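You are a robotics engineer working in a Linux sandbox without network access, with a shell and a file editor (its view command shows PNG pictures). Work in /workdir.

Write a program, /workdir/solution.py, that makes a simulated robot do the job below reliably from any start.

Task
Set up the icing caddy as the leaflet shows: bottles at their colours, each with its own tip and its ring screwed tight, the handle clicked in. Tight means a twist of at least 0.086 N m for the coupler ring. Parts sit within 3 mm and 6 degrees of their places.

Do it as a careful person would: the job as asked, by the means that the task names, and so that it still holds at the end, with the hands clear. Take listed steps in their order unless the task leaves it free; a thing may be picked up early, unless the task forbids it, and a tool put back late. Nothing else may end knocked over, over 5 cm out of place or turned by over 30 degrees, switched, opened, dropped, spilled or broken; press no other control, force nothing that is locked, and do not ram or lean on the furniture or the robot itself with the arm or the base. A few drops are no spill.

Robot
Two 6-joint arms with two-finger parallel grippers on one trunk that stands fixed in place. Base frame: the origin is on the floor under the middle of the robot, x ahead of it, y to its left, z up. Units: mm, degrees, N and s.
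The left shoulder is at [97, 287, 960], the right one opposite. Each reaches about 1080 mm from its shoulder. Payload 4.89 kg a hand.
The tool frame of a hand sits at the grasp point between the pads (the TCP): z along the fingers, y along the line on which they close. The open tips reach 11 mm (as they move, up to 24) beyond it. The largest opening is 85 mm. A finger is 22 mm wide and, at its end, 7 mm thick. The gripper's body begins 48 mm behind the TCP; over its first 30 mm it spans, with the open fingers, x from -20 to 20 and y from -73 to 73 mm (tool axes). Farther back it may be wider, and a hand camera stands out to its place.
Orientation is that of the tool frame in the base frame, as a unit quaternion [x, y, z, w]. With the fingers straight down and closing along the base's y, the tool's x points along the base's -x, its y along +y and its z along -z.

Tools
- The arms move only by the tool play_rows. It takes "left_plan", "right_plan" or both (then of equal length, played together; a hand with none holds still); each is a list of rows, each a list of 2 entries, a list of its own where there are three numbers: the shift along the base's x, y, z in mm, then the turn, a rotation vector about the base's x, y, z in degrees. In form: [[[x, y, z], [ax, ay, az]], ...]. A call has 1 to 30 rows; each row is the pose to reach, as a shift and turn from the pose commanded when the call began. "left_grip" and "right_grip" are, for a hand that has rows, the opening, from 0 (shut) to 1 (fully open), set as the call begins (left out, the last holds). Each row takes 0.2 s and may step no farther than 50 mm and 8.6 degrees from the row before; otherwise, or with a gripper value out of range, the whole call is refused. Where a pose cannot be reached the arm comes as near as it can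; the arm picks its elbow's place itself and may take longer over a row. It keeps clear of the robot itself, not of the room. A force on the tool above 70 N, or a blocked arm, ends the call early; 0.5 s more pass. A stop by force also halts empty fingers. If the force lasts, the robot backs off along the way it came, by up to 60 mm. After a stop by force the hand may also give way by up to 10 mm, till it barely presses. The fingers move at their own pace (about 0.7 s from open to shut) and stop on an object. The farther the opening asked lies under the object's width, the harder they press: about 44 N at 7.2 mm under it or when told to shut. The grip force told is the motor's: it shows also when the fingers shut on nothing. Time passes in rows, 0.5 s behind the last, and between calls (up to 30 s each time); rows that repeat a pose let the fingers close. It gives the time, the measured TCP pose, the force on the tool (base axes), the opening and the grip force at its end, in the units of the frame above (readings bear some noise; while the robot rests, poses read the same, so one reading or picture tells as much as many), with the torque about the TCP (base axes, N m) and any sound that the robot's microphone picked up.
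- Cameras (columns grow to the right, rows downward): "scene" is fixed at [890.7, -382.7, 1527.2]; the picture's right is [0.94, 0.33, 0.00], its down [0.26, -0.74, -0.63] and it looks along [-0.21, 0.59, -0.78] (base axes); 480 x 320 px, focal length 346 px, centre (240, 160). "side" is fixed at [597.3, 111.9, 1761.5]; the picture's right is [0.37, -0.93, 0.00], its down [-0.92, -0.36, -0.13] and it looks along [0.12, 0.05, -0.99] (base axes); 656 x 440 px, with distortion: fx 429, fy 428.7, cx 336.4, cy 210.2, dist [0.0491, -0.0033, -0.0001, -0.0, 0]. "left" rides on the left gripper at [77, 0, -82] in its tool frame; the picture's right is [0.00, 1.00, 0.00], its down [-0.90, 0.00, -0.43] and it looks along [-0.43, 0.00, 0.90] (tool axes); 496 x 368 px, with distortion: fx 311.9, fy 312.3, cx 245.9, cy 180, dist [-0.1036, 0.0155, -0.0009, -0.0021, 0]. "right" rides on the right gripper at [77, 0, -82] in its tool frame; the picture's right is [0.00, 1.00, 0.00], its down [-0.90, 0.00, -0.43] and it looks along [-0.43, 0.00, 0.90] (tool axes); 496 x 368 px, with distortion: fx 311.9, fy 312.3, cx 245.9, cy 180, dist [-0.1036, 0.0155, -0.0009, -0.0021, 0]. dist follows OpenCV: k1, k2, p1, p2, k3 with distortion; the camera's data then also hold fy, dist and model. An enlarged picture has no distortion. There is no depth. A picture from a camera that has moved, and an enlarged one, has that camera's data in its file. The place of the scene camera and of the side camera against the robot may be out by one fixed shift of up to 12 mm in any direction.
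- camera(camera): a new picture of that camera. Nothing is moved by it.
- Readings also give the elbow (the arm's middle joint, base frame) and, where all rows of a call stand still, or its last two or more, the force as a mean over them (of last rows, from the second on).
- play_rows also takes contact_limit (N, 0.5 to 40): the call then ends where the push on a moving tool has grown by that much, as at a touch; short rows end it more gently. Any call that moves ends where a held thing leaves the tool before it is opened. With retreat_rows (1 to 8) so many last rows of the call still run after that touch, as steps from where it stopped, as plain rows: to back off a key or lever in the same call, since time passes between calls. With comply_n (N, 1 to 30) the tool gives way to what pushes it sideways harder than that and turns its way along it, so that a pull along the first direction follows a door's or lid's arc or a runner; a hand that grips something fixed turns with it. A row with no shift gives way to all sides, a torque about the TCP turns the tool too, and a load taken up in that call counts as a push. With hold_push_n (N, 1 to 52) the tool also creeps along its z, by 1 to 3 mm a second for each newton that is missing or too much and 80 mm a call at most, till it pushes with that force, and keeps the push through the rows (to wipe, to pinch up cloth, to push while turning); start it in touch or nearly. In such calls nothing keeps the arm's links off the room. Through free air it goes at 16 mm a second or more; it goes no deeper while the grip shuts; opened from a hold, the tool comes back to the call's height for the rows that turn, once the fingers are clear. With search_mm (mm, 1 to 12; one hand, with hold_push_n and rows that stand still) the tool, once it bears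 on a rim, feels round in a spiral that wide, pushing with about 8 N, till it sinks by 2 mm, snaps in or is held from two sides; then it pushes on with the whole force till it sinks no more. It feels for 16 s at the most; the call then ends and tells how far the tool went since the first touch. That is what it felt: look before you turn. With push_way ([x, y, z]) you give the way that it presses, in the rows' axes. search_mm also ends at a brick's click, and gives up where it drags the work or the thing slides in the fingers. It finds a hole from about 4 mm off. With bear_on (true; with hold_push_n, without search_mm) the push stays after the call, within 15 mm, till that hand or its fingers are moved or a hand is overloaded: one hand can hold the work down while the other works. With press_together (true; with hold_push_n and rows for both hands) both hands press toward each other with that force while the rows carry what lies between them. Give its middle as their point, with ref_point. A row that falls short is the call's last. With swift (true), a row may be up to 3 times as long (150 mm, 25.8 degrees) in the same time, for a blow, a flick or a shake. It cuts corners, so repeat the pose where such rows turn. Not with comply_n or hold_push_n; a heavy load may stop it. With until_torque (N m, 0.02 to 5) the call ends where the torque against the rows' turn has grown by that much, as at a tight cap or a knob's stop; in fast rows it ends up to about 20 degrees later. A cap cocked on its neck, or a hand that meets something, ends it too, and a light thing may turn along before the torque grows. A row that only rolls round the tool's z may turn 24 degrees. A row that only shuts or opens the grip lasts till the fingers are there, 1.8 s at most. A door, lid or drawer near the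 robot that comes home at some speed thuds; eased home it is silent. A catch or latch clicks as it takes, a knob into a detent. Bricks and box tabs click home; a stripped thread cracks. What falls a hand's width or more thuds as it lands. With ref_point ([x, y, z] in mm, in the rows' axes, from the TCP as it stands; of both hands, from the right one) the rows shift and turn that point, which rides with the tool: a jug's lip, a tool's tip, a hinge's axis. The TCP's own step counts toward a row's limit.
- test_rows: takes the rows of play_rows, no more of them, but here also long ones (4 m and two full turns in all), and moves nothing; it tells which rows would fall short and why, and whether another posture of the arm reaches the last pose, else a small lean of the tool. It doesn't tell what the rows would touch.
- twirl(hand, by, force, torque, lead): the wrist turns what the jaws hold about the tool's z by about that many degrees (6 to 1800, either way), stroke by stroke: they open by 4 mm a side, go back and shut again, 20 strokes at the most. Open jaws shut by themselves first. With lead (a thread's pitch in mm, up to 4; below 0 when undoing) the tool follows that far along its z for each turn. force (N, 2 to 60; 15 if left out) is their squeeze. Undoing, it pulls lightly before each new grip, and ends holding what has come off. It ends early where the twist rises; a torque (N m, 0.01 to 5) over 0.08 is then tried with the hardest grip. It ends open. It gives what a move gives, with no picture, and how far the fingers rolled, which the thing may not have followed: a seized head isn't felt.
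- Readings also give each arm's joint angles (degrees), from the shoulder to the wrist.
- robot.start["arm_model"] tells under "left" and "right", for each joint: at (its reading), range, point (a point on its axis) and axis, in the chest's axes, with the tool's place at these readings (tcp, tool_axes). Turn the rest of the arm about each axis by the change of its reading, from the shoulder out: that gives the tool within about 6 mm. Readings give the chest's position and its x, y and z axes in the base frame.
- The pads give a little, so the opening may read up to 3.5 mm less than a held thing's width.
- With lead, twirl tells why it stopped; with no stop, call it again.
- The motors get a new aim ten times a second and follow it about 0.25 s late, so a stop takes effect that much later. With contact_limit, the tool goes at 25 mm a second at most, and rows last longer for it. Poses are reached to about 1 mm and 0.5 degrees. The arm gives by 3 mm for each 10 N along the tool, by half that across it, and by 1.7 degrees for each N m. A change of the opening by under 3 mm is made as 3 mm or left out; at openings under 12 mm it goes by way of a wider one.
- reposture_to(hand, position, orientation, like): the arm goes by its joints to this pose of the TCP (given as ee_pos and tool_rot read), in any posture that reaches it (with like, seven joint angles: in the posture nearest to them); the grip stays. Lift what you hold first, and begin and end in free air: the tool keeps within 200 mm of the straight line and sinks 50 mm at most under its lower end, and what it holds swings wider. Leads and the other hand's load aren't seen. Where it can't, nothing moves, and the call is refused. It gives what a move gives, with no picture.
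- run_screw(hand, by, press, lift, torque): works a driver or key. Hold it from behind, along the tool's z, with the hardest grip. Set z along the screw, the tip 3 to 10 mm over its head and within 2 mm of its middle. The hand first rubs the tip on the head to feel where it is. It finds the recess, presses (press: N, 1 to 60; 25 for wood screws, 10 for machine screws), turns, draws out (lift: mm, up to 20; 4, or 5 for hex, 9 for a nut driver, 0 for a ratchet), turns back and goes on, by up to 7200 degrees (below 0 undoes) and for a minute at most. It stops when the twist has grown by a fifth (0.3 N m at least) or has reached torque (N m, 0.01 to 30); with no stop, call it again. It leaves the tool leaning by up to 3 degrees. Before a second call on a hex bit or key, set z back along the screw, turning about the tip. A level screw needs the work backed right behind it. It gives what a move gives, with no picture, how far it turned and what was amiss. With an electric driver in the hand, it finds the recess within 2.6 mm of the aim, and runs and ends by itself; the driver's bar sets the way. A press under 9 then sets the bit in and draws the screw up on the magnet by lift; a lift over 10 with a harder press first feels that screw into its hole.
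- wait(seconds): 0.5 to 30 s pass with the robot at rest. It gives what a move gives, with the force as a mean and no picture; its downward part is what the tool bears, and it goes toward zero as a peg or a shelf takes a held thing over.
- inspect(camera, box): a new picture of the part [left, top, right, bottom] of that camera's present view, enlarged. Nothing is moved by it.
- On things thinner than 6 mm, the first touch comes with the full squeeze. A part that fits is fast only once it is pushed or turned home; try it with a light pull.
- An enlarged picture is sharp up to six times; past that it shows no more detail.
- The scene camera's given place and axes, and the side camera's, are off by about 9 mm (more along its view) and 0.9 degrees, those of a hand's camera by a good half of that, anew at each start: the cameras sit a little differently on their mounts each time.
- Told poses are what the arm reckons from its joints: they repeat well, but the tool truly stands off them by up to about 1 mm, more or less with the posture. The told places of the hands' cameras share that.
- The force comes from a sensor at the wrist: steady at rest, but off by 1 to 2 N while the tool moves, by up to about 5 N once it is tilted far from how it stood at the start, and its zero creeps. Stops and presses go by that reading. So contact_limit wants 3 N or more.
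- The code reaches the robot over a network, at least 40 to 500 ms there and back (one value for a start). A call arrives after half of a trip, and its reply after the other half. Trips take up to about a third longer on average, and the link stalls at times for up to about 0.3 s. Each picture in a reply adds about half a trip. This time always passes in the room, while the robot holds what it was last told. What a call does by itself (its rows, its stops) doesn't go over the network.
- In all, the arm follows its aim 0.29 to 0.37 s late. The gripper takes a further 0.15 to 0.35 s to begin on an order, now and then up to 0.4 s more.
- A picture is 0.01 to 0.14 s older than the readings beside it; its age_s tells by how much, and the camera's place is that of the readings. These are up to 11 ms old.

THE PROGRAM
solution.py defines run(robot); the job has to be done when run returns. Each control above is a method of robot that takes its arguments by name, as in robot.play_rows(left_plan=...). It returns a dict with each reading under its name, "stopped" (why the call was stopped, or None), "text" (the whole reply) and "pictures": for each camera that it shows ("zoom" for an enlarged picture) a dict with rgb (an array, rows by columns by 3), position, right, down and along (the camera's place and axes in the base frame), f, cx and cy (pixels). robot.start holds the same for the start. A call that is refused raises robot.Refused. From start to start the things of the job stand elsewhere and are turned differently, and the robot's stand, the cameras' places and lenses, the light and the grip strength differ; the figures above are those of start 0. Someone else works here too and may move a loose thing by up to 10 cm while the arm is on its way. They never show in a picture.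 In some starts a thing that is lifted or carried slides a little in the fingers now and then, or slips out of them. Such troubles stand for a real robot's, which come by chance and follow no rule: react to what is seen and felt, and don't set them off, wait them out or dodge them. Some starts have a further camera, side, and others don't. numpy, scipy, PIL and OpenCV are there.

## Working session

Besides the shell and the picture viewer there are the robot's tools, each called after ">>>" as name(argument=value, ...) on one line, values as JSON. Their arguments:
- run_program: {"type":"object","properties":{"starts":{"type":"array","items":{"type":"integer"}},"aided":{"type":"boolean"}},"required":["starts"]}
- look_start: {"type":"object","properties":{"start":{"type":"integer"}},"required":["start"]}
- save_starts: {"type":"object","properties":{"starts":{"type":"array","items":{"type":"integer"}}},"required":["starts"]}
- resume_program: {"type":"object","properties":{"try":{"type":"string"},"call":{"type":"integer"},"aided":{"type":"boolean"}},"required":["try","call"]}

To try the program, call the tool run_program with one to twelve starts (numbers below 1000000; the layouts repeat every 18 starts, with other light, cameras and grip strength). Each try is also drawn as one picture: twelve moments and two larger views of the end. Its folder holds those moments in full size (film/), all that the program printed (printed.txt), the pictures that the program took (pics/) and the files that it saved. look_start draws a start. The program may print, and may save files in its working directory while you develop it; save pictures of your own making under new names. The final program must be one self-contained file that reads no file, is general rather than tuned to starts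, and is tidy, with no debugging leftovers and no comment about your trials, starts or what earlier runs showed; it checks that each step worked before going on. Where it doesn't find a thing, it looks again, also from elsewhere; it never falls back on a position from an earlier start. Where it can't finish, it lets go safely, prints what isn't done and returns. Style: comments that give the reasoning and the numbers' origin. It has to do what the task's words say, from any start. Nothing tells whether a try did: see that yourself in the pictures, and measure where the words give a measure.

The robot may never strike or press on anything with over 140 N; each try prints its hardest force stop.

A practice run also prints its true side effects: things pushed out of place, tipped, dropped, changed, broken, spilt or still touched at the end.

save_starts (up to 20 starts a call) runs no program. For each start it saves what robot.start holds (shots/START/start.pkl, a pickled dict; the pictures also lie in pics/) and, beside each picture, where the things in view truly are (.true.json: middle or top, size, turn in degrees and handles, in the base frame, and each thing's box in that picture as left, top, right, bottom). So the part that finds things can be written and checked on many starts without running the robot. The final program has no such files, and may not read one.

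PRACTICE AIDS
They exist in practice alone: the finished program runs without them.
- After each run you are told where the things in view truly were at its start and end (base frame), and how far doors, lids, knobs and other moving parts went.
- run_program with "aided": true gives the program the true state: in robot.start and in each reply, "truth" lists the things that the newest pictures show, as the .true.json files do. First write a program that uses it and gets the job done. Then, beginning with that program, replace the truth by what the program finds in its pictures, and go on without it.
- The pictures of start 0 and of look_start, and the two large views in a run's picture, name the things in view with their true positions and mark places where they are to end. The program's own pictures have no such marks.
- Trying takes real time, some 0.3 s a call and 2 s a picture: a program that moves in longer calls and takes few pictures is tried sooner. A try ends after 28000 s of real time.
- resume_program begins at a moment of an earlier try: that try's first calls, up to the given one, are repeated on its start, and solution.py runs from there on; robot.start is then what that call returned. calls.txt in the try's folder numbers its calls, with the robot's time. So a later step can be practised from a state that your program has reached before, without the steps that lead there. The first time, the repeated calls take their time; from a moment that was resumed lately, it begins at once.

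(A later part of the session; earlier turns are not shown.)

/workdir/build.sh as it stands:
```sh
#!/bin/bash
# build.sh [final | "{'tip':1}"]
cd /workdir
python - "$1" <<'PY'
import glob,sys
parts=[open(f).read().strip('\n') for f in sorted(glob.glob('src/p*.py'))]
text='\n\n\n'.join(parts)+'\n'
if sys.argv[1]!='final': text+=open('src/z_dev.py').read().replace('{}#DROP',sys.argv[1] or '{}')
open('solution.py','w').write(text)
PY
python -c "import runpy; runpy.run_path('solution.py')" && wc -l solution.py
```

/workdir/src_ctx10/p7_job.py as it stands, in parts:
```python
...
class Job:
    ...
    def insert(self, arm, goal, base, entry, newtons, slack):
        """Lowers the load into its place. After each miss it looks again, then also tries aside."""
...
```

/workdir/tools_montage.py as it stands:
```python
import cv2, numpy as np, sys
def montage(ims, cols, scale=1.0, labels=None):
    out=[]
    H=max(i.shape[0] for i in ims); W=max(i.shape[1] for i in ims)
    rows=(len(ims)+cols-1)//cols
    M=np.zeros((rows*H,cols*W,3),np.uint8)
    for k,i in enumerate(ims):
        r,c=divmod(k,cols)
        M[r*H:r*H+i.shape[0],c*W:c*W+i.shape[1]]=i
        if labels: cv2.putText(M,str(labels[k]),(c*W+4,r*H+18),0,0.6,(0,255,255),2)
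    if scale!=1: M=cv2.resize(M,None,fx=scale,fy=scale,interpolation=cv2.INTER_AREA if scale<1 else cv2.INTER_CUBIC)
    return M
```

>>> run_program(starts=[510,511,512,513,514,515])

```text
start 510: the program ran to its end; ended at 1186 s after 506 calls; force stops 0; side effects: none; picture: runs/049_start510/film.png
truly, at the start (base frame, mm): pink icing bottle middle [708.0, 430.0, 785.0], turned 87.0 degrees; silver icing tip middle [856.0, 25.0, 767.0], turned -90.0 degrees; green icing bottle middle [743.0, 333.0, 785.0], turned -173.0 degrees; gold icing tip middle [800.0, -60.0, 757.0], turned 78.0 degrees; blue icing bottle middle [785.0, 439.0, 785.0], turned -25.0 degrees; black icing tip middle [759.0, 173.0, 757.0], turned 85.0 degrees; coupler ring middle [701.0, 177.0, 748.0], turned -42.0 degrees; coupler ring middle [712.0, 41.0, 748.0], turned -125.0 degrees; coupler ring middle [742.0, -55.0, 748.0], turned 136.0 degrees; caddy handle middle [799.0, 532.0, 819.0], turned -2.0 degrees; nozzle stand middle [856.0, 25.0, 751.0], turned -90.0 degrees; tape spool middle [808.0, -322.0, 825.0], turned 155.0 degrees; empty core middle [808.0, -322.0, 824.0], turned 108.0 degrees; handle rest middle [799.0, 532.0, 757.0], turned -92.0 degrees; wide tape dispenser middle [776.0, -339.0, 797.0], turned -90.0 degrees
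truly, at the end (base frame, mm): pink icing bottle middle [836.0, 316.0, 797.0], turned 90.0 degrees; silver icing tip middle [836.0, 316.0, 851.0], turned -72.0 degrees; green icing bottle middle [836.0, 250.0, 797.0], turned 91.0 degrees; gold icing tip middle [836.0, 250.0, 851.0], turned 36.0 degrees; blue icing bottle middle [836.0, 184.0, 797.0], turned 1.0 degrees; black icing tip middle [835.0, 184.0, 851.0], turned 86.0 degrees; coupler ring middle [836.0, 184.0, 830.0], turned -76.0 degrees; coupler ring middle [836.0, 316.0, 830.0], turned -72.0 degrees; coupler ring middle [836.0, 250.0, 830.0], turned 130.0 degrees; caddy handle middle [836.0, 250.0, 836.0], turned -90.0 degrees
The ring on the blue bottle is tight, at 0.16 N m.
The ring on the pink bottle is tight, at 0.17 N m.
The ring on the green bottle is tight, at 0.16 N m.
The caddy is set up.

start 511: the program ran to its end; ended at 1117 s after 507 calls; force stops 0; side effects: none; picture: runs/049_start511/film.png
truly, at the start (base frame, mm): pink icing bottle middle [877.0, 382.0, 785.0], turned -85.0 degrees; silver icing tip middle [957.0, -34.0, 767.0], turned -121.0 degrees; green icing bottle middle [736.0, 383.0, 785.0], turned 140.0 degrees; gold icing tip middle [773.0, -109.0, 757.0], turned -5.0 degrees; blue icing bottle middle [991.0, 266.0, 785.0], turned -141.0 degrees; black icing tip middle [866.0, -2.0, 757.0], turned 20.0 degrees; coupler ring middle [744.0, 124.0, 748.0], turned 50.0 degrees; coupler ring middle [753.0, 59.0, 748.0], turned -69.0 degrees; coupler ring middle [718.0, -43.0, 748.0], turned -30.0 degrees; caddy handle middle [849.0, 479.0, 819.0], turned -2.0 degrees; glass storage jar middle [469.0, 661.0, 1030.0], turned 9.0 degrees
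truly, at the end (base frame, mm): pink icing bottle middle [887.0, 266.0, 797.0], turned -179.0 degrees; silver icing tip middle [887.0, 266.0, 851.0], turned -115.0 degrees; green icing bottle middle [886.0, 200.0, 797.0], turned 1.0 degrees; gold icing tip middle [886.0, 199.0, 851.0], turned -22.0 degrees; blue icing bottle middle [886.0, 134.0, 797.0], turned 179.0 degrees; black icing tip middle [886.0, 134.0, 851.0], turned 16.0 degrees; coupler ring middle [886.0, 134.0, 830.0], turned 28.0 degrees; coupler ring middle [886.0, 200.0, 830.0], turned -121.0 degrees; coupler ring middle [887.0, 266.0, 830.0], turned -42.0 degrees; caddy handle middle [887.0, 200.0, 836.0], turned -90.0 degrees; glass storage jar middle [469.0, 661.0, 1030.0], turned 9.0 degrees
The ring on the blue bottle is tight, at 0.17 N m.
The ring on the pink bottle is tight, at 0.18 N m.
The ring on the green bottle is tight, at 0.18 N m.
The caddy is set up.

start 512: the program ran to its end; ended at 1238 s after 557 calls; force stops 0; side effects: none; picture: runs/049_start512/film.png
truly, at the start (base frame, mm): pink icing bottle middle [777.0, 380.0, 785.0], turned -67.0 degrees; silver icing tip middle [912.0, 55.0, 757.0], turned 97.0 degrees; green icing bottle middle [732.0, 160.0, 785.0], turned 104.0 degrees; gold icing tip middle [831.0, -134.0, 757.0], turned 42.0 degrees; blue icing bottle middle [923.0, 372.0, 785.0], turned 17.0 degrees; black icing tip middle [800.0, 23.0, 757.0], turned 3.0 degrees; coupler ring middle [657.0, 179.0, 748.0], turned 43.0 degrees; coupler ring middle [668.0, -29.0, 748.0], turned 118.0 degrees; coupler ring middle [726.0, -108.0, 748.0], turned -174.0 degrees; caddy handle middle [912.0, 486.0, 819.0], turned 2.0 degrees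; tape spool middle [808.0, -372.0, 825.0], turned 155.0 degrees; empty core middle [808.0, -372.0, 824.0], turned 108.0 degrees; nozzle stand middle [856.0, -25.0, 751.0], turned -90.0 degrees; wide tape dispenser middle [776.0, -389.0, 797.0], turned -90.0 degrees; tape spool middle [808.0, -450.0, 825.0], turned 155.0 degrees; empty core middle [808.0, -450.0, 824.0], turned 108.0 degrees
truly, at the end (base frame, mm): pink icing bottle middle [835.0, 266.0, 797.0], turned -90.0 degrees; silver icing tip middle [834.0, 265.0, 851.0], turned 79.0 degrees; green icing bottle middle [835.0, 200.0, 797.0], turned 1.0 degrees; gold icing tip middle [835.0, 200.0, 851.0], turned 101.0 degrees; blue icing bottle middle [835.0, 134.0, 797.0], turned 0.0 degrees; black icing tip middle [835.0, 134.0, 851.0], turned -30.0 degrees; coupler ring middle [835.0, 134.0, 830.0], turned 8.0 degrees; coupler ring middle [835.0, 266.0, 830.0], turned 105.0 degrees; coupler ring middle [835.0, 200.0, 830.0], turned 148.0 degrees; caddy handle middle [835.0, 200.0, 836.0], turned -90.0 degrees
Setback: the left arm was stopped: stopped in row 6 (left hand): the held thing left the tool; the commanded pose is now the measured one.
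The ring on the blue bottle is tight, at 0.21 N m.
The ring on the pink bottle is tight, at 0.17 N m.
The ring on the green bottle is tight, at 0.16 N m.
The caddy is set up.

start 513: the program ran to its end; ended at 1151 s after 519 calls; force stops 0; side effects: none; picture: runs/049_start513/film.png
truly, at the start (base frame, mm): pink icing bottle middle [730.0, 385.0, 785.0], turned -78.0 degrees; silver icing tip middle [729.0, 119.0, 757.0], turned 16.0 degrees; green icing bottle middle [676.0, 283.0, 785.0], turned 66.0 degrees; gold icing tip middle [908.0, -99.0, 767.0], turned -23.0 degrees; blue icing bottle middle [869.0, 398.0, 785.0], turned -105.0 degrees; black icing tip middle [901.0, 23.0, 767.0], turned -83.0 degrees; coupler ring middle [690.0, -2.0, 748.0], turned 9.0 degrees; coupler ring middle [832.0, -73.0, 748.0], turned -76.0 degrees; coupler ring middle [720.0, -92.0, 748.0], turned 10.0 degrees; caddy handle middle [798.0, 471.0, 819.0], turned -1.0 degrees; glass storage jar middle [419.0, 661.0, 1030.0], turned 9.0 degrees; handle rest middle [798.0, 471.0, 757.0], turned -91.0 degrees; icing caddy middle [836.0, 200.0, 760.0], turned -90.0 degrees
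truly, at the end (base frame, mm): pink icing bottle middle [835.0, 266.0, 797.0], turned -179.0 degrees; silver icing tip middle [835.0, 266.0, 851.0], turned 19.0 degrees; green icing bottle middle [835.0, 200.0, 797.0], turned 1.0 degrees; gold icing tip middle [835.0, 200.0, 851.0], turned -39.0 degrees; blue icing bottle middle [835.0, 133.0, 797.0], turned -179.0 degrees; black icing tip middle [835.0, 133.0, 851.0], turned -132.0 degrees; coupler ring middle [835.0, 266.0, 830.0], turned -11.0 degrees; coupler ring middle [835.0, 133.0, 830.0], turned -79.0 degrees; coupler ring middle [835.0, 200.0, 830.0], turned 66.0 degrees; caddy handle middle [835.0, 200.0, 836.0], turned -90.0 degrees; glass storage jar middle [419.0, 661.0, 1030.0], turned 9.0 degrees; golden syrup bottle middle [278.0, 633.0, 1031.0], turned -1.0 degrees
Setback: the fingers didn't close on the blue ring.
The ring on the blue bottle is tight, at 0.16 N m.
The ring on the pink bottle is tight, at 0.16 N m.
The ring on the green bottle is tight, at 0.16 N m.
The caddy is set up.

start 514: the program ran to its end; ended at 1184 s after 533 calls; force stops 0; side effects: none; picture: runs/049_start514/film.png
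truly, at the start (base frame, mm): pink icing bottle middle [826.0, 428.0, 785.0], turned -96.0 degrees; silver icing tip middle [799.0, -15.0, 757.0], turned 176.0 degrees; green icing bottle middle [741.0, 418.0, 785.0], turned 158.0 degrees; gold icing tip middle [938.0, -135.0, 757.0], turned 97.0 degrees; blue icing bottle middle [1023.0, 430.0, 785.0], turned -84.0 degrees; black icing tip middle [856.0, 75.0, 767.0], turned -90.0 degrees; coupler ring middle [677.0, 117.0, 748.0], turned 120.0 degrees; coupler ring middle [713.0, 43.0, 748.0], turned 136.0 degrees; coupler ring middle [773.0, 74.0, 748.0], turned 172.0 degrees; caddy handle middle [806.0, 548.0, 819.0], turned 0.0 degrees; golden syrup bottle middle [278.0, 683.0, 1031.0], turned -1.0 degrees; tape spool middle [808.0, -322.0, 825.0], turned 155.0 degrees; empty core middle [808.0, -322.0, 824.0], turned 108.0 degrees; nozzle stand middle [856.0, 25.0, 751.0], turned -90.0 degrees; wide tape dispenser middle [776.0, -339.0, 797.0], turned -90.0 degrees; tape spool middle [808.0, -400.0, 825.0], turned 155.0 degrees
truly, at the end (base frame, mm): pink icing bottle middle [836.0, 316.0, 797.0], turned -180.0 degrees; silver icing tip middle [836.0, 316.0, 851.0], turned -179.0 degrees; green icing bottle middle [836.0, 250.0, 797.0], turned 90.0 degrees; gold icing tip middle [836.0, 250.0, 851.0], turned 130.0 degrees; blue icing bottle middle [836.0, 183.0, 797.0], turned -90.0 degrees; black icing tip middle [836.0, 183.0, 851.0], turned -136.0 degrees; coupler ring middle [836.0, 183.0, 830.0], turned 64.0 degrees; coupler ring middle [836.0, 316.0, 830.0], turned -169.0 degrees; coupler ring middle [836.0, 250.0, 830.0], turned -158.0 degrees; caddy handle middle [836.0, 250.0, 836.0],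 turned -90.0 degrees; glass storage jar middle [419.0, 711.0, 1030.0], turned 9.0 degrees; golden syrup bottle middle [278.0, 683.0, 1031.0], turned -1.0 degrees
Setback: the left arm was stopped: stopped in row 7 (left hand): the held thing left the tool; the commanded pose is now the measured one.
The ring on the blue bottle is tight, at 0.22 N m.
The ring on the pink bottle is tight, at 0.17 N m.
The ring on the green bottle is tight, at 0.18 N m.
The caddy is set up.

start 515: the program ran to its end; ended at 1100 s after 521 calls; force stops 0; side effects: none; picture: runs/049_start515/film.png
truly, at the start (base frame, mm): pink icing bottle middle [818.0, 386.0, 785.0], turned -115.0 degrees; silver icing tip middle [803.0, 31.0, 757.0], turned -57.0 degrees; green icing bottle middle [671.0, 237.0, 785.0], turned -162.0 degrees; gold icing tip middle [920.0, -5.0, 757.0], turned 27.0 degrees; blue icing bottle middle [930.0, 282.0, 785.0], turned -127.0 degrees; black icing tip middle [928.0, 80.0, 757.0], turned -179.0 degrees; coupler ring middle [717.0, 82.0, 748.0], turned 2.0 degrees; coupler ring middle [727.0, -61.0, 748.0], turned -97.0 degrees; coupler ring middle [758.0, -128.0, 748.0], turned -110.0 degrees; caddy handle middle [901.0, 467.0, 819.0], turned -2.0 degrees; lid middle [419.0, 661.0, 1115.0], turned 9.0 degrees; glass storage jar middle [419.0, 661.0, 1030.0], turned 9.0 degrees; tape spool middle [808.0, -372.0, 825.0], turned 155.0 degrees; empty core middle [808.0, -372.0, 824.0], turned 108.0 degrees; nozzle stand middle [856.0, -25.0, 751.0], turned -90.0 degrees; wide tape dispenser middle [776.0, -389.0, 797.0], turned -90.0 degrees
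truly, at the end (base frame, mm): pink icing bottle middle [835.0, 266.0, 797.0], turned -179.0 degrees; silver icing tip middle [835.0, 266.0, 851.0], turned -89.0 degrees; green icing bottle middle [835.0, 200.0, 797.0], turned 90.0 degrees; gold icing tip middle [835.0, 200.0, 851.0], turned 9.0 degrees; blue icing bottle middle [835.0, 134.0, 797.0], turned -89.0 degrees; black icing tip middle [835.0, 134.0, 851.0], turned 150.0 degrees; coupler ring middle [835.0, 200.0, 830.0], turned -51.0 degrees; coupler ring middle [835.0, 266.0, 830.0], turned -103.0 degrees; coupler ring middle [835.0, 134.0, 830.0], turned -55.0 degrees; caddy handle middle [835.0, 200.0, 836.0], turned -90.0 degrees; lid middle [419.0, 661.0, 1115.0], turned 9.0 degrees; glass storage jar middle [419.0, 661.0, 1030.0], turned 9.0 degrees
The ring on the blue bottle is tight, at 0.18 N m.
The ring on the pink bottle is tight, at 0.17 N m.
The ring on the green bottle is tight, at 0.19 N m.
The caddy is set up.
```

View /workdir/runs/049_start512/film.png

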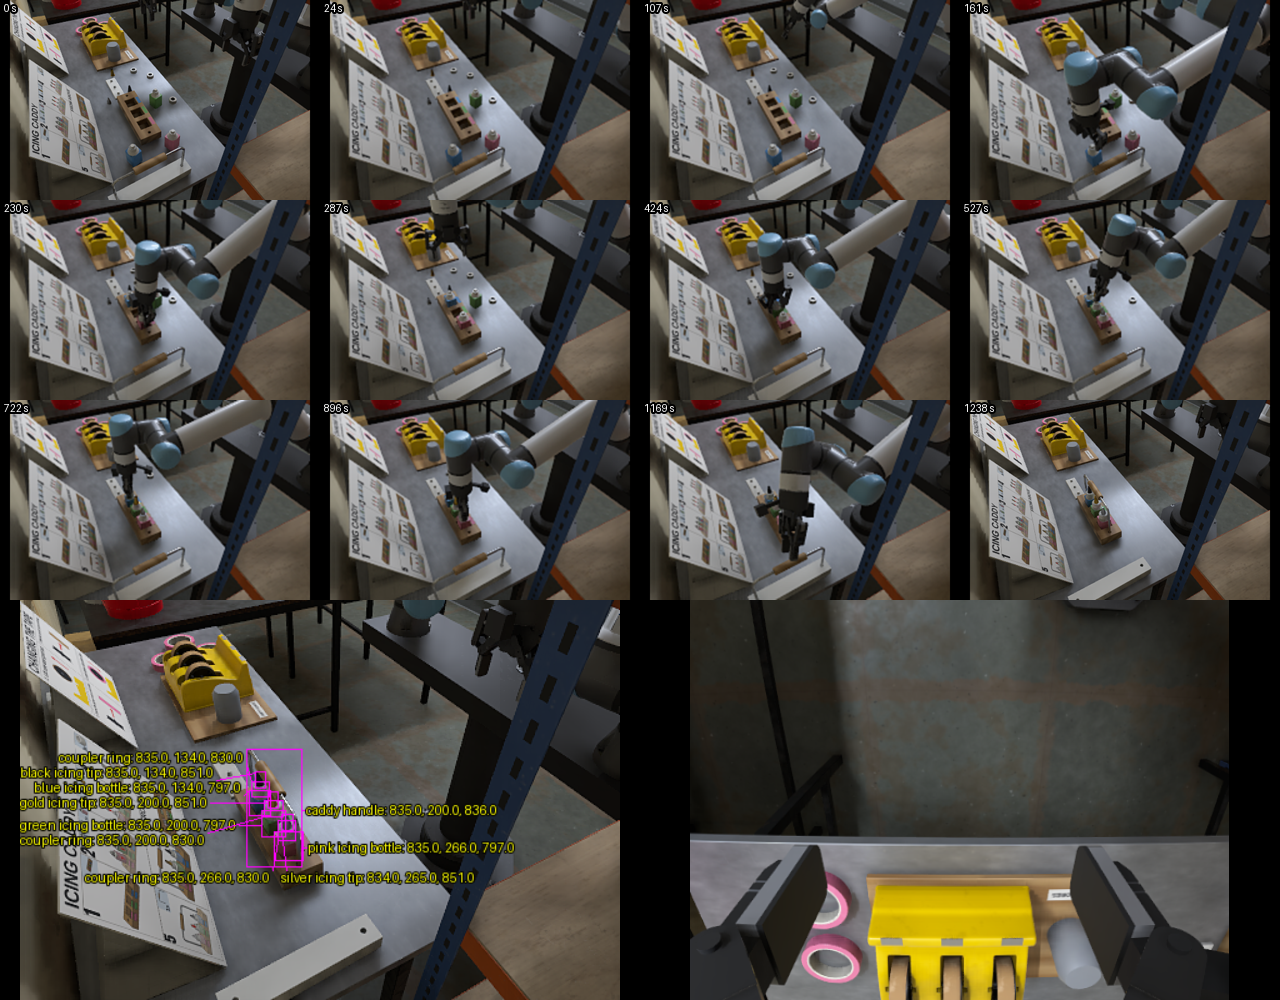

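>>> run_program(starts=[516,517,518,519,520,521])

```text
start 516: the program ran to its end; ended at 1417 s after 567 calls; force stops 0; side effects: none; picture: runs/050_start516/film.png
truly, at the start (base frame, mm): pink icing bottle middle [732.0, 408.0, 785.0], turned -79.0 degrees; silver icing tip middle [800.0, -28.0, 757.0], turned -102.0 degrees; green icing bottle middle [735.0, 322.0, 785.0], turned -57.0 degrees; gold icing tip middle [791.0, -135.0, 757.0], turned 160.0 degrees; blue icing bottle middle [954.0, 276.0, 785.0], turned -115.0 degrees; black icing tip middle [954.0, 146.0, 767.0], turned 129.0 degrees; coupler ring middle [693.0, 176.0, 748.0], turned 46.0 degrees; coupler ring middle [665.0, -35.0, 748.0], turned -131.0 degrees; coupler ring middle [712.0, -100.0, 748.0], turned 72.0 degrees; caddy handle middle [808.0, 490.0, 819.0], turned -1.0 degrees; tape spool middle [808.0, -372.0, 825.0], turned 155.0 degrees; empty core middle [808.0, -372.0, 824.0], turned 108.0 degrees
truly, at the end (base frame, mm): pink icing bottle middle [836.0, 266.0, 797.0], turned -180.0 degrees; silver icing tip middle [836.0, 266.0, 851.0], turned -88.0 degrees; green icing bottle middle [836.0, 200.0, 797.0], turned -179.0 degrees; gold icing tip middle [836.0, 200.0, 851.0], turned 147.0 degrees; blue icing bottle middle [836.0, 134.0, 797.0], turned -90.0 degrees; black icing tip middle [836.0, 134.0, 851.0], turned 59.0 degrees; coupler ring middle [836.0, 134.0, 830.0], turned 40.0 degrees; coupler ring middle [836.0, 200.0, 830.0], turned 178.0 degrees; coupler ring middle [836.0, 266.0, 830.0], turned 140.0 degrees; caddy handle middle [836.0, 200.0, 836.0], turned -90.0 degrees
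Setback: the pink bottle slipped out of the fingers.
The ring on the blue bottle is tight, at 0.17 N m.
The ring on the green bottle is tight, at 0.16 N m.
Setback: no hand can get at the pink ring.
The ring on the pink bottle is tight, at 0.20 N m.
The caddy is set up.

start 517: the program ran to its end; ended at 1743 s after 663 calls; force stops 0; side effects: none; picture: runs/050_start517/film.png
truly, at the start (base frame, mm): pink icing bottle middle [881.0, 376.0, 785.0], turned -118.0 degrees; silver icing tip middle [744.0, -32.0, 747.0], turned 102.0 degrees; green icing bottle middle [744.0, 343.0, 785.0], turned 118.0 degrees; gold icing tip middle [913.0, -75.0, 757.0], turned -100.0 degrees; blue icing bottle middle [922.0, 216.0, 785.0], turned -23.0 degrees; black icing tip middle [770.0, 39.0, 767.0], turned 66.0 degrees; coupler ring middle [705.0, 192.0, 748.0], turned 178.0 degrees; coupler ring middle [691.0, 18.0, 748.0], turned 64.0 degrees; coupler ring middle [673.0, -65.0, 748.0], turned 3.0 degrees; caddy handle middle [842.0, 478.0, 819.0], turned 5.0 degrees; nozzle stand middle [797.0, -26.0, 751.0], turned -85.0 degrees
truly, at the end (base frame, mm): pink icing bottle middle [837.0, 266.0, 797.0], turned -180.0 degrees; silver icing tip middle [837.0, 266.0, 851.0], turned -63.0 degrees; green icing bottle middle [837.0, 200.0, 797.0], turned 0.0 degrees; gold icing tip middle [836.0, 200.0, 851.0], turned -114.0 degrees; blue icing bottle middle [836.0, 134.0, 797.0], turned 0.0 degrees; black icing tip middle [837.0, 134.0, 851.0], turned 62.0 degrees; coupler ring middle [837.0, 200.0, 830.0], turned -115.0 degrees; coupler ring middle [836.0, 134.0, 830.0], turned 54.0 degrees; coupler ring middle [837.0, 266.0, 830.0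], turned -3.0 degrees; caddy handle middle [836.0, 200.0, 836.0], turned -90.0 degrees; glass storage jar middle [419.0, 661.0, 1030.0], turned 9.0 degrees
Setback: the left arm was stopped: stopped in row 9 (left hand): the held thing left the tool; the commanded pose is now the measured one.
The ring on the blue bottle is tight, at 0.25 N m.
The ring on the pink bottle is tight, at 0.21 N m.
The ring on the green bottle is tight, at 0.22 N m.
The caddy is set up.

start 518: the program ran to its end; ended at 1138 s after 538 calls; force stops 0; side effects: none; picture: runs/050_start518/film.png
truly, at the start (base frame, mm): pink icing bottle middle [748.0, 376.0, 785.0], turned -147.0 degrees; silver icing tip middle [757.0, -77.0, 757.0], turned 9.0 degrees; green icing bottle middle [671.0, 295.0, 785.0], turned 117.0 degrees; gold icing tip middle [815.0, -162.0, 757.0], turned -180.0 degrees; blue icing bottle middle [835.0, 383.0, 785.0], turned -54.0 degrees; black icing tip middle [914.0, 92.0, 757.0], turned -141.0 degrees; coupler ring middle [681.0, 92.0, 748.0], turned -62.0 degrees; coupler ring middle [654.0, -80.0, 748.0], turned 91.0 degrees; coupler ring middle [671.0, 19.0, 748.0], turned 128.0 degrees; caddy handle middle [835.0, 487.0, 819.0], turned -4.0 degrees; lid middle [419.0, 661.0, 1115.0], turned 9.0 degrees; glass storage jar middle [419.0, 661.0, 1030.0], turned 9.0 degrees; golden syrup bottle middle [278.0, 633.0, 1031.0], turned -1.0 degrees; nozzle stand middle [856.0, -25.0, 751.0], turned -90.0 degrees
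truly, at the end (base frame, mm): pink icing bottle middle [836.0, 266.0, 797.0], turned -180.0 degrees; silver icing tip middle [836.0, 266.0, 851.0], turned 42.0 degrees; green icing bottle middle [836.0, 200.0, 797.0], turned 0.0 degrees; gold icing tip middle [835.0, 200.0, 851.0], turned -178.0 degrees; blue icing bottle middle [835.0, 134.0, 797.0], turned -90.0 degrees; black icing tip middle [835.0, 134.0, 851.0], turned -173.0 degrees; coupler ring middle [836.0, 266.0, 830.0], turned -24.0 degrees; coupler ring middle [836.0, 200.0, 830.0], turned 64.0 degrees; coupler ring middle [835.0, 134.0, 830.0], turned 106.0 degrees; caddy handle middle [835.0, 200.0, 836.0], turned -90.0 degrees; lid middle [419.0, 661.0, 1115.0], turned 9.0 degrees; glass storage jar middle [419.0, 661.0, 1030.0], turned 9.0 degrees; golden syrup bottle middle [278.0, 633.0, 1031.0], turned -1.0 degrees
The ring on the blue bottle is tight, at 0.20 N m.
Setback: the fingers didn't close on the pink ring.
The ring on the pink bottle is tight, at 0.21 N m.
The ring on the green bottle is tight, at 0.19 N m.
The caddy is set up.

start 519: the program ran to its end; ended at 1074 s after 497 calls; force stops 0; side effects: none; picture: runs/050_start519/film.png
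truly, at the start (base frame, mm): pink icing bottle middle [774.0, 479.0, 785.0], turned -96.0 degrees; silver icing tip middle [937.0, 223.0, 757.0], turned -94.0 degrees; green icing bottle middle [696.0, 327.0, 785.0], turned -7.0 degrees; gold icing tip middle [781.0, -61.0, 757.0], turned 124.0 degrees; blue icing bottle middle [929.0, 357.0, 785.0], turned -127.0 degrees; black icing tip middle [856.0, 125.0, 767.0], turned -90.0 degrees; coupler ring middle [742.0, 241.0, 748.0], turned -121.0 degrees; coupler ring middle [658.0, 204.0, 748.0], turned 137.0 degrees; coupler ring middle [684.0, 39.0, 748.0], turned -42.0 degrees; caddy handle middle [777.0, 568.0, 819.0], turned 1.0 degrees; handle rest middle [777.0, 568.0, 757.0], turned -89.0 degrees
truly, at the end (base frame, mm): pink icing bottle middle [835.0, 366.0, 797.0], turned -180.0 degrees; silver icing tip middle [835.0, 366.0, 851.0], turned -125.0 degrees; green icing bottle middle [835.0, 301.0, 797.0], turned 91.0 degrees; gold icing tip middle [835.0, 301.0, 851.0], turned -135.0 degrees; blue icing bottle middle [835.0, 234.0, 797.0], turned -90.0 degrees; black icing tip middle [835.0, 234.0, 851.0], turned -135.0 degrees; coupler ring middle [835.0, 366.0, 830.0], turned -83.0 degrees; coupler ring middle [835.0, 234.0, 830.0], turned 116.0 degrees; coupler ring middle [835.0, 301.0, 830.0], turned 39.0 degrees; caddy handle middle [835.0, 300.0, 836.0], turned -90.0 degrees; glass storage jar middle [419.0, 761.0, 1030.0], turned 9.0 degrees
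The ring on the blue bottle is tight, at 0.18 N m.
The ring on the pink bottle is tight, at 0.17 N m.
The ring on the green bottle is tight, at 0.18 N m.
The caddy is set up.

start 520: the program ran to its end; ended at 1141 s after 491 calls; force stops 0; side effects: none; picture: runs/050_start520/film.png
truly, at the start (base frame, mm): pink icing bottle middle [808.0, 437.0, 785.0], turned -37.0 degrees; silver icing tip middle [846.0, 19.0, 757.0], turned -43.0 degrees; green icing bottle middle [741.0, 273.0, 785.0], turned -148.0 degrees; gold icing tip middle [827.0, -45.0, 757.0], turned 169.0 degrees; blue icing bottle middle [931.0, 426.0, 785.0], turned -50.0 degrees; black icing tip middle [756.0, 112.0, 757.0], turned -80.0 degrees; coupler ring middle [837.0, 77.0, 748.0], turned -117.0 degrees; coupler ring middle [719.0, 60.0, 748.0], turned -113.0 degrees; coupler ring middle [768.0, -16.0, 748.0], turned 25.0 degrees; caddy handle middle [914.0, 529.0, 819.0], turned -4.0 degrees; glass storage jar middle [469.0, 711.0, 1030.0], turned 9.0 degrees; golden syrup bottle middle [328.0, 683.0, 1031.0], turned -1.0 degrees; tape spool middle [858.0, -322.0, 825.0], turned 155.0 degrees; empty core middle [858.0, -322.0, 824.0], turned 108.0 degrees; nozzle stand middle [906.0, 25.0, 751.0], turned -90.0 degrees; wide tape dispenser middle [826.0, -339.0, 797.0], turned -90.0 degrees
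truly, at the end (base frame, mm): pink icing bottle middle [886.0, 316.0, 797.0], turned -90.0 degrees; silver icing tip middle [886.0, 316.0, 851.0], turned -13.0 degrees; green icing bottle middle [886.0, 250.0, 797.0], turned 90.0 degrees; gold icing tip middle [886.0, 250.0, 851.0], turned 153.0 degrees; blue icing bottle middle [886.0, 184.0, 797.0], turned -89.0 degrees; black icing tip middle [886.0, 184.0, 851.0], turned -83.0 degrees; coupler ring middle [886.0, 316.0, 830.0], turned -123.0 degrees; coupler ring middle [886.0, 184.0, 830.0], turned -61.0 degrees; coupler ring middle [886.0, 250.0, 830.0], turned 79.0 degrees; caddy handle middle [886.0, 250.0, 836.0], turned -90.0 degrees; glass storage jar middle [469.0, 711.0, 1030.0], turned 9.0 degrees; golden syrup bottle middle [328.0, 683.0, 1031.0], turned -1.0 degrees
The ring on the blue bottle is tight, at 0.21 N m.
The ring on the pink bottle is tight, at 0.20 N m.
The ring on the green bottle is tight, at 0.17 N m.
The caddy is set up.

start 521: the program ran to its end; ended at 1379 s after 621 calls; force stops 0; side effects: none; picture: runs/050_start521/film.png
truly, at the start (base frame, mm): pink icing bottle middle [693.0, 478.0, 785.0], turned -83.0 degrees; silver icing tip middle [980.0, 50.0, 757.0], turned -171.0 degrees; green icing bottle middle [675.0, 399.0, 785.0], turned -17.0 degrees; gold icing tip middle [828.0, -42.0, 757.0], turned 170.0 degrees; blue icing bottle middle [928.0, 489.0, 785.0], turned -177.0 degrees; black icing tip middle [903.0, 91.0, 747.0], turned 130.0 degrees; coupler ring middle [656.0, 232.0, 748.0], turned -13.0 degrees; coupler ring middle [672.0, 131.0, 748.0], turned -57.0 degrees; coupler ring middle [682.0, 46.0, 748.0], turned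 108.0 degrees; caddy handle middle [830.0, 570.0, 819.0], turned 1.0 degrees; glass storage jar middle [419.0, 761.0, 1030.0], turned 9.0 degrees; golden syrup bottle middle [278.0, 733.0, 1031.0], turned -1.0 degrees; empty core middle [808.0, -272.0, 824.0], turned 108.0 degrees
truly, at the end (base frame, mm): pink icing bottle middle [835.0, 367.0, 797.0], turned -180.0 degrees; silver icing tip middle [835.0, 366.0, 851.0], turned -157.0 degrees; green icing bottle middle [835.0, 301.0, 797.0], turned 90.0 degrees; gold icing tip middle [835.0, 301.0, 851.0], turned -134.0 degrees; blue icing bottle middle [835.0, 235.0, 797.0], turned 90.0 degrees; black icing tip middle [836.0, 235.0, 851.0], turned 25.0 degrees; coupler ring middle [835.0, 301.0, 830.0], turned 25.0 degrees; coupler ring middle [835.0, 235.0, 830.0], turned -35.0 degrees; coupler ring middle [835.0, 367.0, 830.0], turned 161.0 degrees; caddy handle middle [835.0, 301.0, 836.0], turned -90.0 degrees; glass storage jar middle [419.0, 761.0, 1030.0], turned 9.0 degrees; golden syrup bottle middle [278.0, 733.0, 1031.0], turned -1.0 degrees
The ring on the blue bottle is tight, at 0.20 N m.
Setback: the left arm was stopped: stopped in row 6 (left hand): the held thing left the tool; the commanded pose is now the measured one.
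The ring on the pink bottle is tight, at 0.18 N m.
The ring on the green bottle is tight, at 0.18 N m.
The caddy is set up.
```

```bash
cd /workdir; ls runs/050_start516 runs/050_start516/film; ls runs/050_start516/pics | wc -l; head -5 runs/050_start516/calls.txt | cut -c1-200; grep -n "inspect\|camera" runs/050_start516/calls.txt | cut -c1-120 | awk 'NR>40' | head -90
```

```text
runs/050_start516:
calls.txt
film
film.png
pics
printed.txt
solution.py

runs/050_start516/film:
00_0s.png
01_39s.png
02_94s.png
03_171s.png
04_220s.png
05_352s.png
06_455s.png
07_627s.png
08_778s.png
09_1067s.png
10_1256s.png
11_1417s.png
264
1 3.9 s play_rows
2 5.4 s play_rows
3 8.8 s play_rows
4 9.1 s camera
5 12.8 s play_rows
107:107 300.1 s inspect
109:109 334.2 s inspect
111:111 337.9 s inspect
113:113 347.0 s inspect
115:115 352.1 s inspect
117:117 362.8 s inspect
119:119 367.8 s inspect
121:121 378.6 s inspect
123:123 383.4 s inspect
125:125 392.9 s inspect
127:127 397.6 s inspect
129:129 408.8 s inspect
131:131 413.6 s inspect
133:133 419.4 s inspect
135:135 424.1 s inspect
137:137 432.1 s inspect
147:147 455.2 s inspect
148:148 455.8 s inspect
157:157 474.9 s inspect
158:158 475.5 s inspect
161:161 484.4 s inspect
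172:172 505.8 s inspect
173:173 506.3 s inspect
174:174 506.9 s inspect
183:183 524.0 s inspect
184:184 524.6 s inspect
186:186 528.6 s inspect
196:196 548.6 s inspect
197:197 549.1 s inspect
198:198 549.8 s inspect
207:207 566.8 s inspect
208:208 567.5 s inspect
210:210 572.8 s inspect
220:220 593.5 s inspect
221:221 594.0 s inspect
222:222 594.6 s inspect
231:231 611.8 s inspect
232:232 612.5 s inspect
234:234 616.7 s inspect
242:242 633.0 s inspect
243:243 633.5 s inspect
244:244 634.2 s inspect
245:245 634.8 s inspect
255:255 655.7 s inspect
256:256 656.4 s inspect
258:258 660.3 s inspect
259:259 661.0 s inspect
319:319 821.1 s inspect
320:320 821.7 s inspect
322:322 826.4 s inspect
331:331 845.0 s inspect
332:332 845.5 s inspect
333:333 846.2 s inspect
334:334 846.8 s inspect
344:344 867.6 s inspect
345:345 868.3 s inspect
347:347 871.0 s inspect
348:348 871.6 s inspect
410:410 1042.2 s inspect
411:411 1042.8 s inspect
414:414 1050.4 s camera
416:416 1054.5 s camera
418:418 1058.2 s camera
420:420 1061.5 s camera
422:422 1064.7 s camera
424:424 1067.5 s camera
426:426 1070.8 s camera
428:428 1078.2 s camera
430:430 1085.0 s camera
432:432 1106.5 s inspect
434:434 1110.7 s inspect
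436:436 1116.9 s inspect
445:445 1136.6 s inspect
446:446 1137.1 s inspect
447:447 1137.8 s inspect
448:448 1138.5 s inspect
458:458 1159.2 s inspect
459:459 1159.9 s inspect
461:461 1165.8 s inspect
462:462 1166.5 s inspect
529:529 1337.7 s inspect
530:530 1338.3 s inspect
532:532 1344.0 s inspect
541:541 1364.1 s inspect
542:542 1364.5 s inspect
543:543 1367.7 s inspect
564:564 1407.6 s inspect
565:565 1408.3 s inspect
```

```bash
cd /workdir && ls runs/050_start516/pics | sed -n 1,12p; ls runs/050_start516/pics | grep png | sed -n 40,62p; cat > /tmp/m.py <<'E'
import sys,glob,cv2
sys.path.insert(0,'/workdir')
from tools_montage import montage
fs=sorted(glob.glob('/workdir/runs/050_start516/film/*.png'))
ims=[cv2.imread(f) for f in fs[4:11]]
ims=[cv2.resize(i,(640,427)) for i in ims]
cv2.imwrite('/workdir/v/a.png',montage(ims[:6],3))
E
python /tmp/m.py
```

```text
000_left.json
000_left.png
000_right.json
000_right.png
000_scene.json
000_scene.png
000_side.json
000_side.png
005_left.json
005_left.png
008_left.json
008_left.png
120_left.png
122_left.png
124_left.png
127_zoom.png
129_zoom.png
131_zoom.png
134_zoom.png
136_zoom.png
138_zoom.png
141_zoom.png
143_zoom.png
145_zoom.png
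148_zoom.png
150_zoom.png
152_zoom.png
154_zoom.png
157_zoom.png
159_zoom.png
161_zoom.png
163_zoom.png
166_zoom.png
177_zoom.png
178_zoom.png
```

View /workdir/v/a.png

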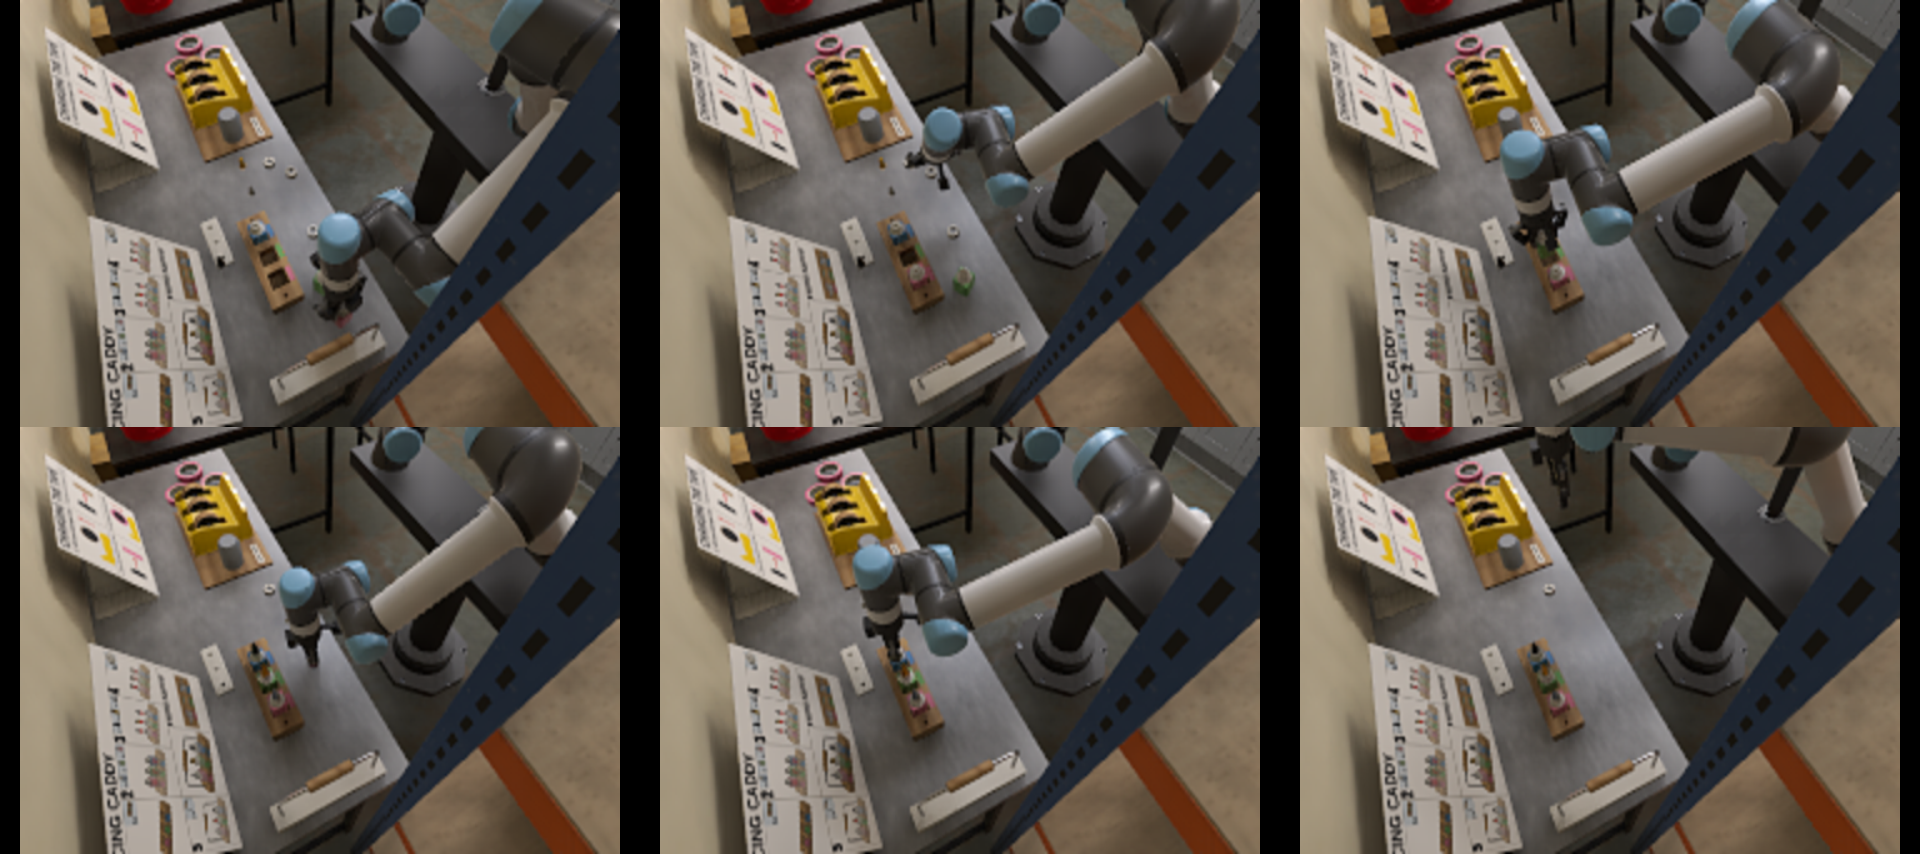

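```bash
cd /workdir
./build.sh "{}"
```

```text
2403 solution.py
```

>>> run_program(starts=[516], aided=true)

```text
start 516: the program ran to its end; ended at 1933 s after 796 calls; force stops 0; side effects: none; picture: runs/051_start516/film.png
truly, at the start (base frame, mm): pink icing bottle middle [732.0, 408.0, 785.0], turned -79.0 degrees; silver icing tip middle [800.0, -28.0, 757.0], turned -102.0 degrees; green icing bottle middle [735.0, 322.0, 785.0], turned -57.0 degrees; gold icing tip middle [791.0, -135.0, 757.0], turned 160.0 degrees; blue icing bottle middle [954.0, 276.0, 785.0], turned -115.0 degrees; black icing tip middle [954.0, 146.0, 767.0], turned 129.0 degrees; coupler ring middle [693.0, 176.0, 748.0], turned 46.0 degrees; coupler ring middle [665.0, -35.0, 748.0], turned -131.0 degrees; coupler ring middle [712.0, -100.0, 748.0], turned 72.0 degrees; caddy handle middle [808.0, 490.0, 819.0], turned -1.0 degrees; tape spool middle [808.0, -372.0, 825.0], turned 155.0 degrees; empty core middle [808.0, -372.0, 824.0], turned 108.0 degrees
truly, at the end (base frame, mm): pink icing bottle middle [835.0, 266.0, 797.0], turned -179.0 degrees; silver icing tip middle [835.0, 267.0, 851.0], turned -84.0 degrees; green icing bottle middle [835.0, 200.0, 797.0], turned 180.0 degrees; gold icing tip middle [834.0, 200.0, 851.0], turned 147.0 degrees; blue icing bottle middle [834.0, 135.0, 797.0], turned 90.0 degrees; black icing tip middle [834.0, 135.0, 851.0], turned 72.0 degrees; coupler ring middle [835.0, 200.0, 830.0], turned -7.0 degrees; coupler ring middle [834.0, 135.0, 830.0], turned -154.0 degrees; coupler ring middle [835.0, 266.0, 830.0], turned 52.0 degrees; caddy handle middle [834.0, 201.0, 836.0], turned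 -90.0 degrees
[177] Setback: the left arm was stopped: stopped in row 6 (left hand): the held thing left the tool; the commanded pose is now the measured one.
[725] Setback: the blue bottle didn't go into its place.
[1292] The ring on the blue bottle is tight, at 0.22 N m.
[1542] The ring on the green bottle is tight, at 0.16 N m.
[1542] Setback: no hand can get at the pink ring.
[1850] The ring on the pink bottle is tight, at 0.21 N m.
[1933] The caddy is set up.
```

```bash
cd /workdir && ./build.sh final >/dev/null; grep -n "ROOM\|survey\|>>>\|TAKE\|LOST\|lowered\|in hand blue b\|tumble\|ADOPT" runs/051_start516/log.txt | cut -c1-190 | head -70; grep -A1 "survey" runs/051_start516/log.txt | grep -o "pink ring[^;]*"
```

```text
8:[153] survey 1 level 740.0 wall 585 mount [-1.9  2.4 -2.2] cpu 47
10:[153] TAKE blue bottle left cost 1.5 open 60 lean 6 yaw -24 -> lean 6 yaw -0 [836.5 133.2 752. ]
13:[177] >>> Setback: the left arm was stopped: stopped in row 6 (left hand): the held thing left the tool; the commanded pose is now the measured one.
21:[318] survey 2 level 740.0 wall 585 mount [-1.9  2.4 -2.2] cpu 97
23:[318] TAKE pink bottle left cost 2.2 open 60 lean 6 yaw 101 -> lean 6 yaw -0 [836.4 265.2 751.9]
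28:[366]   lowered 0.1
31:[370] TAKE green bottle left cost 2.0 open 60 lean 0 yaw 33 -> lean 0 yaw -90 [836.3 199.4 752.1]
36:[414]   lowered 0.5
39:[419] TAKE blue bottle left cost 33.1 open 58 lean 30 yaw 70 -> lean 30 yaw 45 [690.2 104.2 760.6]
41:[446]   in hand blue bottle d [-1.5 -0.   2.7] turn [-0. -0.  0.] m 0.30->0.52 w 40.7 g 23.8 #31 TRUE d [0.4 0.4 0.5] tilt 90 (believed 90)
43:[459]   lowered 3.6
51:[597] survey 3 level 740.0 wall 585 mount [-1.9  2.4 -2.2] cpu 145
53:[597] TAKE blue bottle left cost 5.6 open 60 lean 60 yaw -135 -> lean 30 yaw 90 [836.  133.2 752. ]
56:[629]   in hand blue bottle d [0. 0. 0.] turn [ 0. -0.  0.] m 0.26->0.26 w 40.7 g 24.0 #42 TRUE d [-2.7  0.3  2.2] tilt 5 (believed 0)
59:[641]   lowered 26.8
60:[641]   in hand blue bottle d [ 0.9 -0.   1.6] turn [-0.  0. -0.] m 0.24->0.35 w 40.7 g 23.8 #44 TRUE d [-3.7  0.2  0.5] tilt 5 (believed 0)
61:[645]   in hand blue bottle d [-0.  0. -0.] turn [-0. -0. -0.] m 0.29->0.29 w 40.7 g 23.9 #45 TRUE d [-3.4  0.2  0.3] tilt 5 (believed 0)
64:[657]   lowered 25.3
65:[657]   in hand blue bottle d [-0.  0. -0.] turn [-0. -0.  0.] m 0.30->0.30 w 40.7 g 23.9 #47 TRUE d [-3.6  0.8  0.7] tilt 5 (believed 0)
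66:[661]   in hand blue bottle d [-0. -0. -0.] turn [-0. -0. -0.] m 0.31->0.31 w 40.7 g 24.6 #48 TRUE d [-3.2  0.5  0.4] tilt 4 (believed 0)
69:[673]   lowered 24.9
70:[673]   in hand blue bottle d [ 0.  0. -0.] turn [ 0. -0. -0.] m 0.34->0.34 w 40.7 g 24.0 #50 TRUE d [-4.1  0.   0.6] tilt 5 (believed 0)
71:[678]   in hand blue bottle d [ 0. -0. -0.] turn [ 0.  0. -0.] m 0.31->0.31 w 40.7 g 23.8 #51 TRUE d [-3.1  0.8  0.3] tilt 5 (believed 0)
74:[690]   lowered 24.9
75:[690]   in hand blue bottle d [ 0. -0.  0.] turn [-0.  0.  0.] m 0.33->0.33 w 40.7 g 24.2 #53 TRUE d [-3.2  0.8  0.1] tilt 5 (believed 0)
76:[694]   in hand blue bottle d [ 0. -0.  0.] turn [0. 0. 0.] m 0.29->0.29 w 40.7 g 24.0 #54 TRUE d [-3.2  0.7  0.3] tilt 5 (believed 0)
79:[706]   lowered 25.1
80:[706]   in hand blue bottle d [ 0. -0.  0.] turn [ 0. -0.  0.] m 0.25->0.25 w 40.7 g 24.3 #56 TRUE d [-3.5  0.1  0.6] tilt 5 (believed 0)
81:[710]   in hand blue bottle d [0. 0. 0.] turn [-0.  0.  0.] m 0.30->0.30 w 40.7 g 23.9 #57 TRUE d [-3.3  0.9  0.7] tilt 4 (believed 1)
84:[723]   lowered 24.5
85:[723]   in hand blue bottle d [0. 0. 0.] turn [0. 0. 0.] m 0.32->0.32 w 40.7 g 23.6 #59 TRUE d [-4.1  0.5  0.5] tilt 5 (believed 0)
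86:[725] >>> Setback: the blue bottle didn't go into its place.
87:[737]   in hand blue bottle d [-5.6 -0.   3.2] turn [-0.  0.  0.] m 0.15->0.28 w 40.7 g 24.5 #60 TRUE d [ 2.  -0.1 -2.6] tilt 85 (believed 90)
89:[750]   lowered 0.7
97:[897] survey 4 level 740.0 wall 585 mount [-1.9  2.4 -2.2] cpu 193
99:[897] TAKE blue bottle left cost 5.6 open 60 lean 60 yaw -135 -> lean 30 yaw 90 [836.1 133.2 751.9]
102:[927]   in hand blue bottle d [-0.  0. -0.] turn [ 0. -0.  0.] m 0.46->0.46 w 40.7 g 23.7 #71 TRUE d [-0.   0.7 -0.4] tilt 0 (believed 0)
105:[943]   lowered -0.6
108:[947] TAKE black tip left cost 9.9 open 32 lean 20 yaw 45 -> lean 20 yaw -16 [836.2 132.4 834.2]
114:[982]   lowered -0.7
117:[986] TAKE silver tip left cost 5.3 open 32 lean 12 yaw -15 -> lean 12 yaw -0 [837.  265.7 834.5]
123:[1022]   lowered -0.2
126:[1026] TAKE gold tip left cost 5.5 open 32 lean 12 yaw -30 -> lean 12 yaw -45 [837.  198.9 834.4]
132:[1067]   lowered -0.4
135:[1071] TAKE blue ring left cost 5.4 open 52 lean 6 yaw -30 -> lean 6 yaw -44 [836.  132.8 827.4]
142:[1113]   lowered 0.5
151:[1292] >>> The ring on the blue bottle is tight, at 0.22 N m.
152:[1292] TAKE green ring left cost 5.6 open 52 lean 0 yaw -15 -> lean 0 yaw -58 [836.9 199.  827. ]
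159:[1335]   lowered 0.4
169:[1542] >>> The ring on the green bottle is tight, at 0.16 N m.
170:[1542] ROOM pink ring [1147.8   77.8  757. ] [836.5 199.5 760. ]
171:[1542] >>> Setback: no hand can get at the pink ring.
174:[1608] survey 5 level 740.0 wall 585 mount [-1.9  2.4 -2.2] cpu 221
176:[1608] TAKE pink ring left cost 5.5 open 52 lean 6 yaw -30 -> lean 6 yaw -45 [837.1 265.2 827.2]
183:[1652]   lowered 0.5
193:[1850] >>> The ring on the pink bottle is tight, at 0.21 N m.
194:[1850] TAKE handle left cost 6.5 open 50 lean 38 yaw 11 -> lean 38 yaw -78 [836.4 199.3 760.1]
199:[1895]   lowered 2.0
203:[1933] >>> The caddy is set up.
pink ring [666. -36. 749.]
pink ring [666. -36. 749.]
pink ring [694. 175. 749.]
pink ring [1148.   78.  757.] tilt 90
pink ring [ 712. -101.  749.]
```

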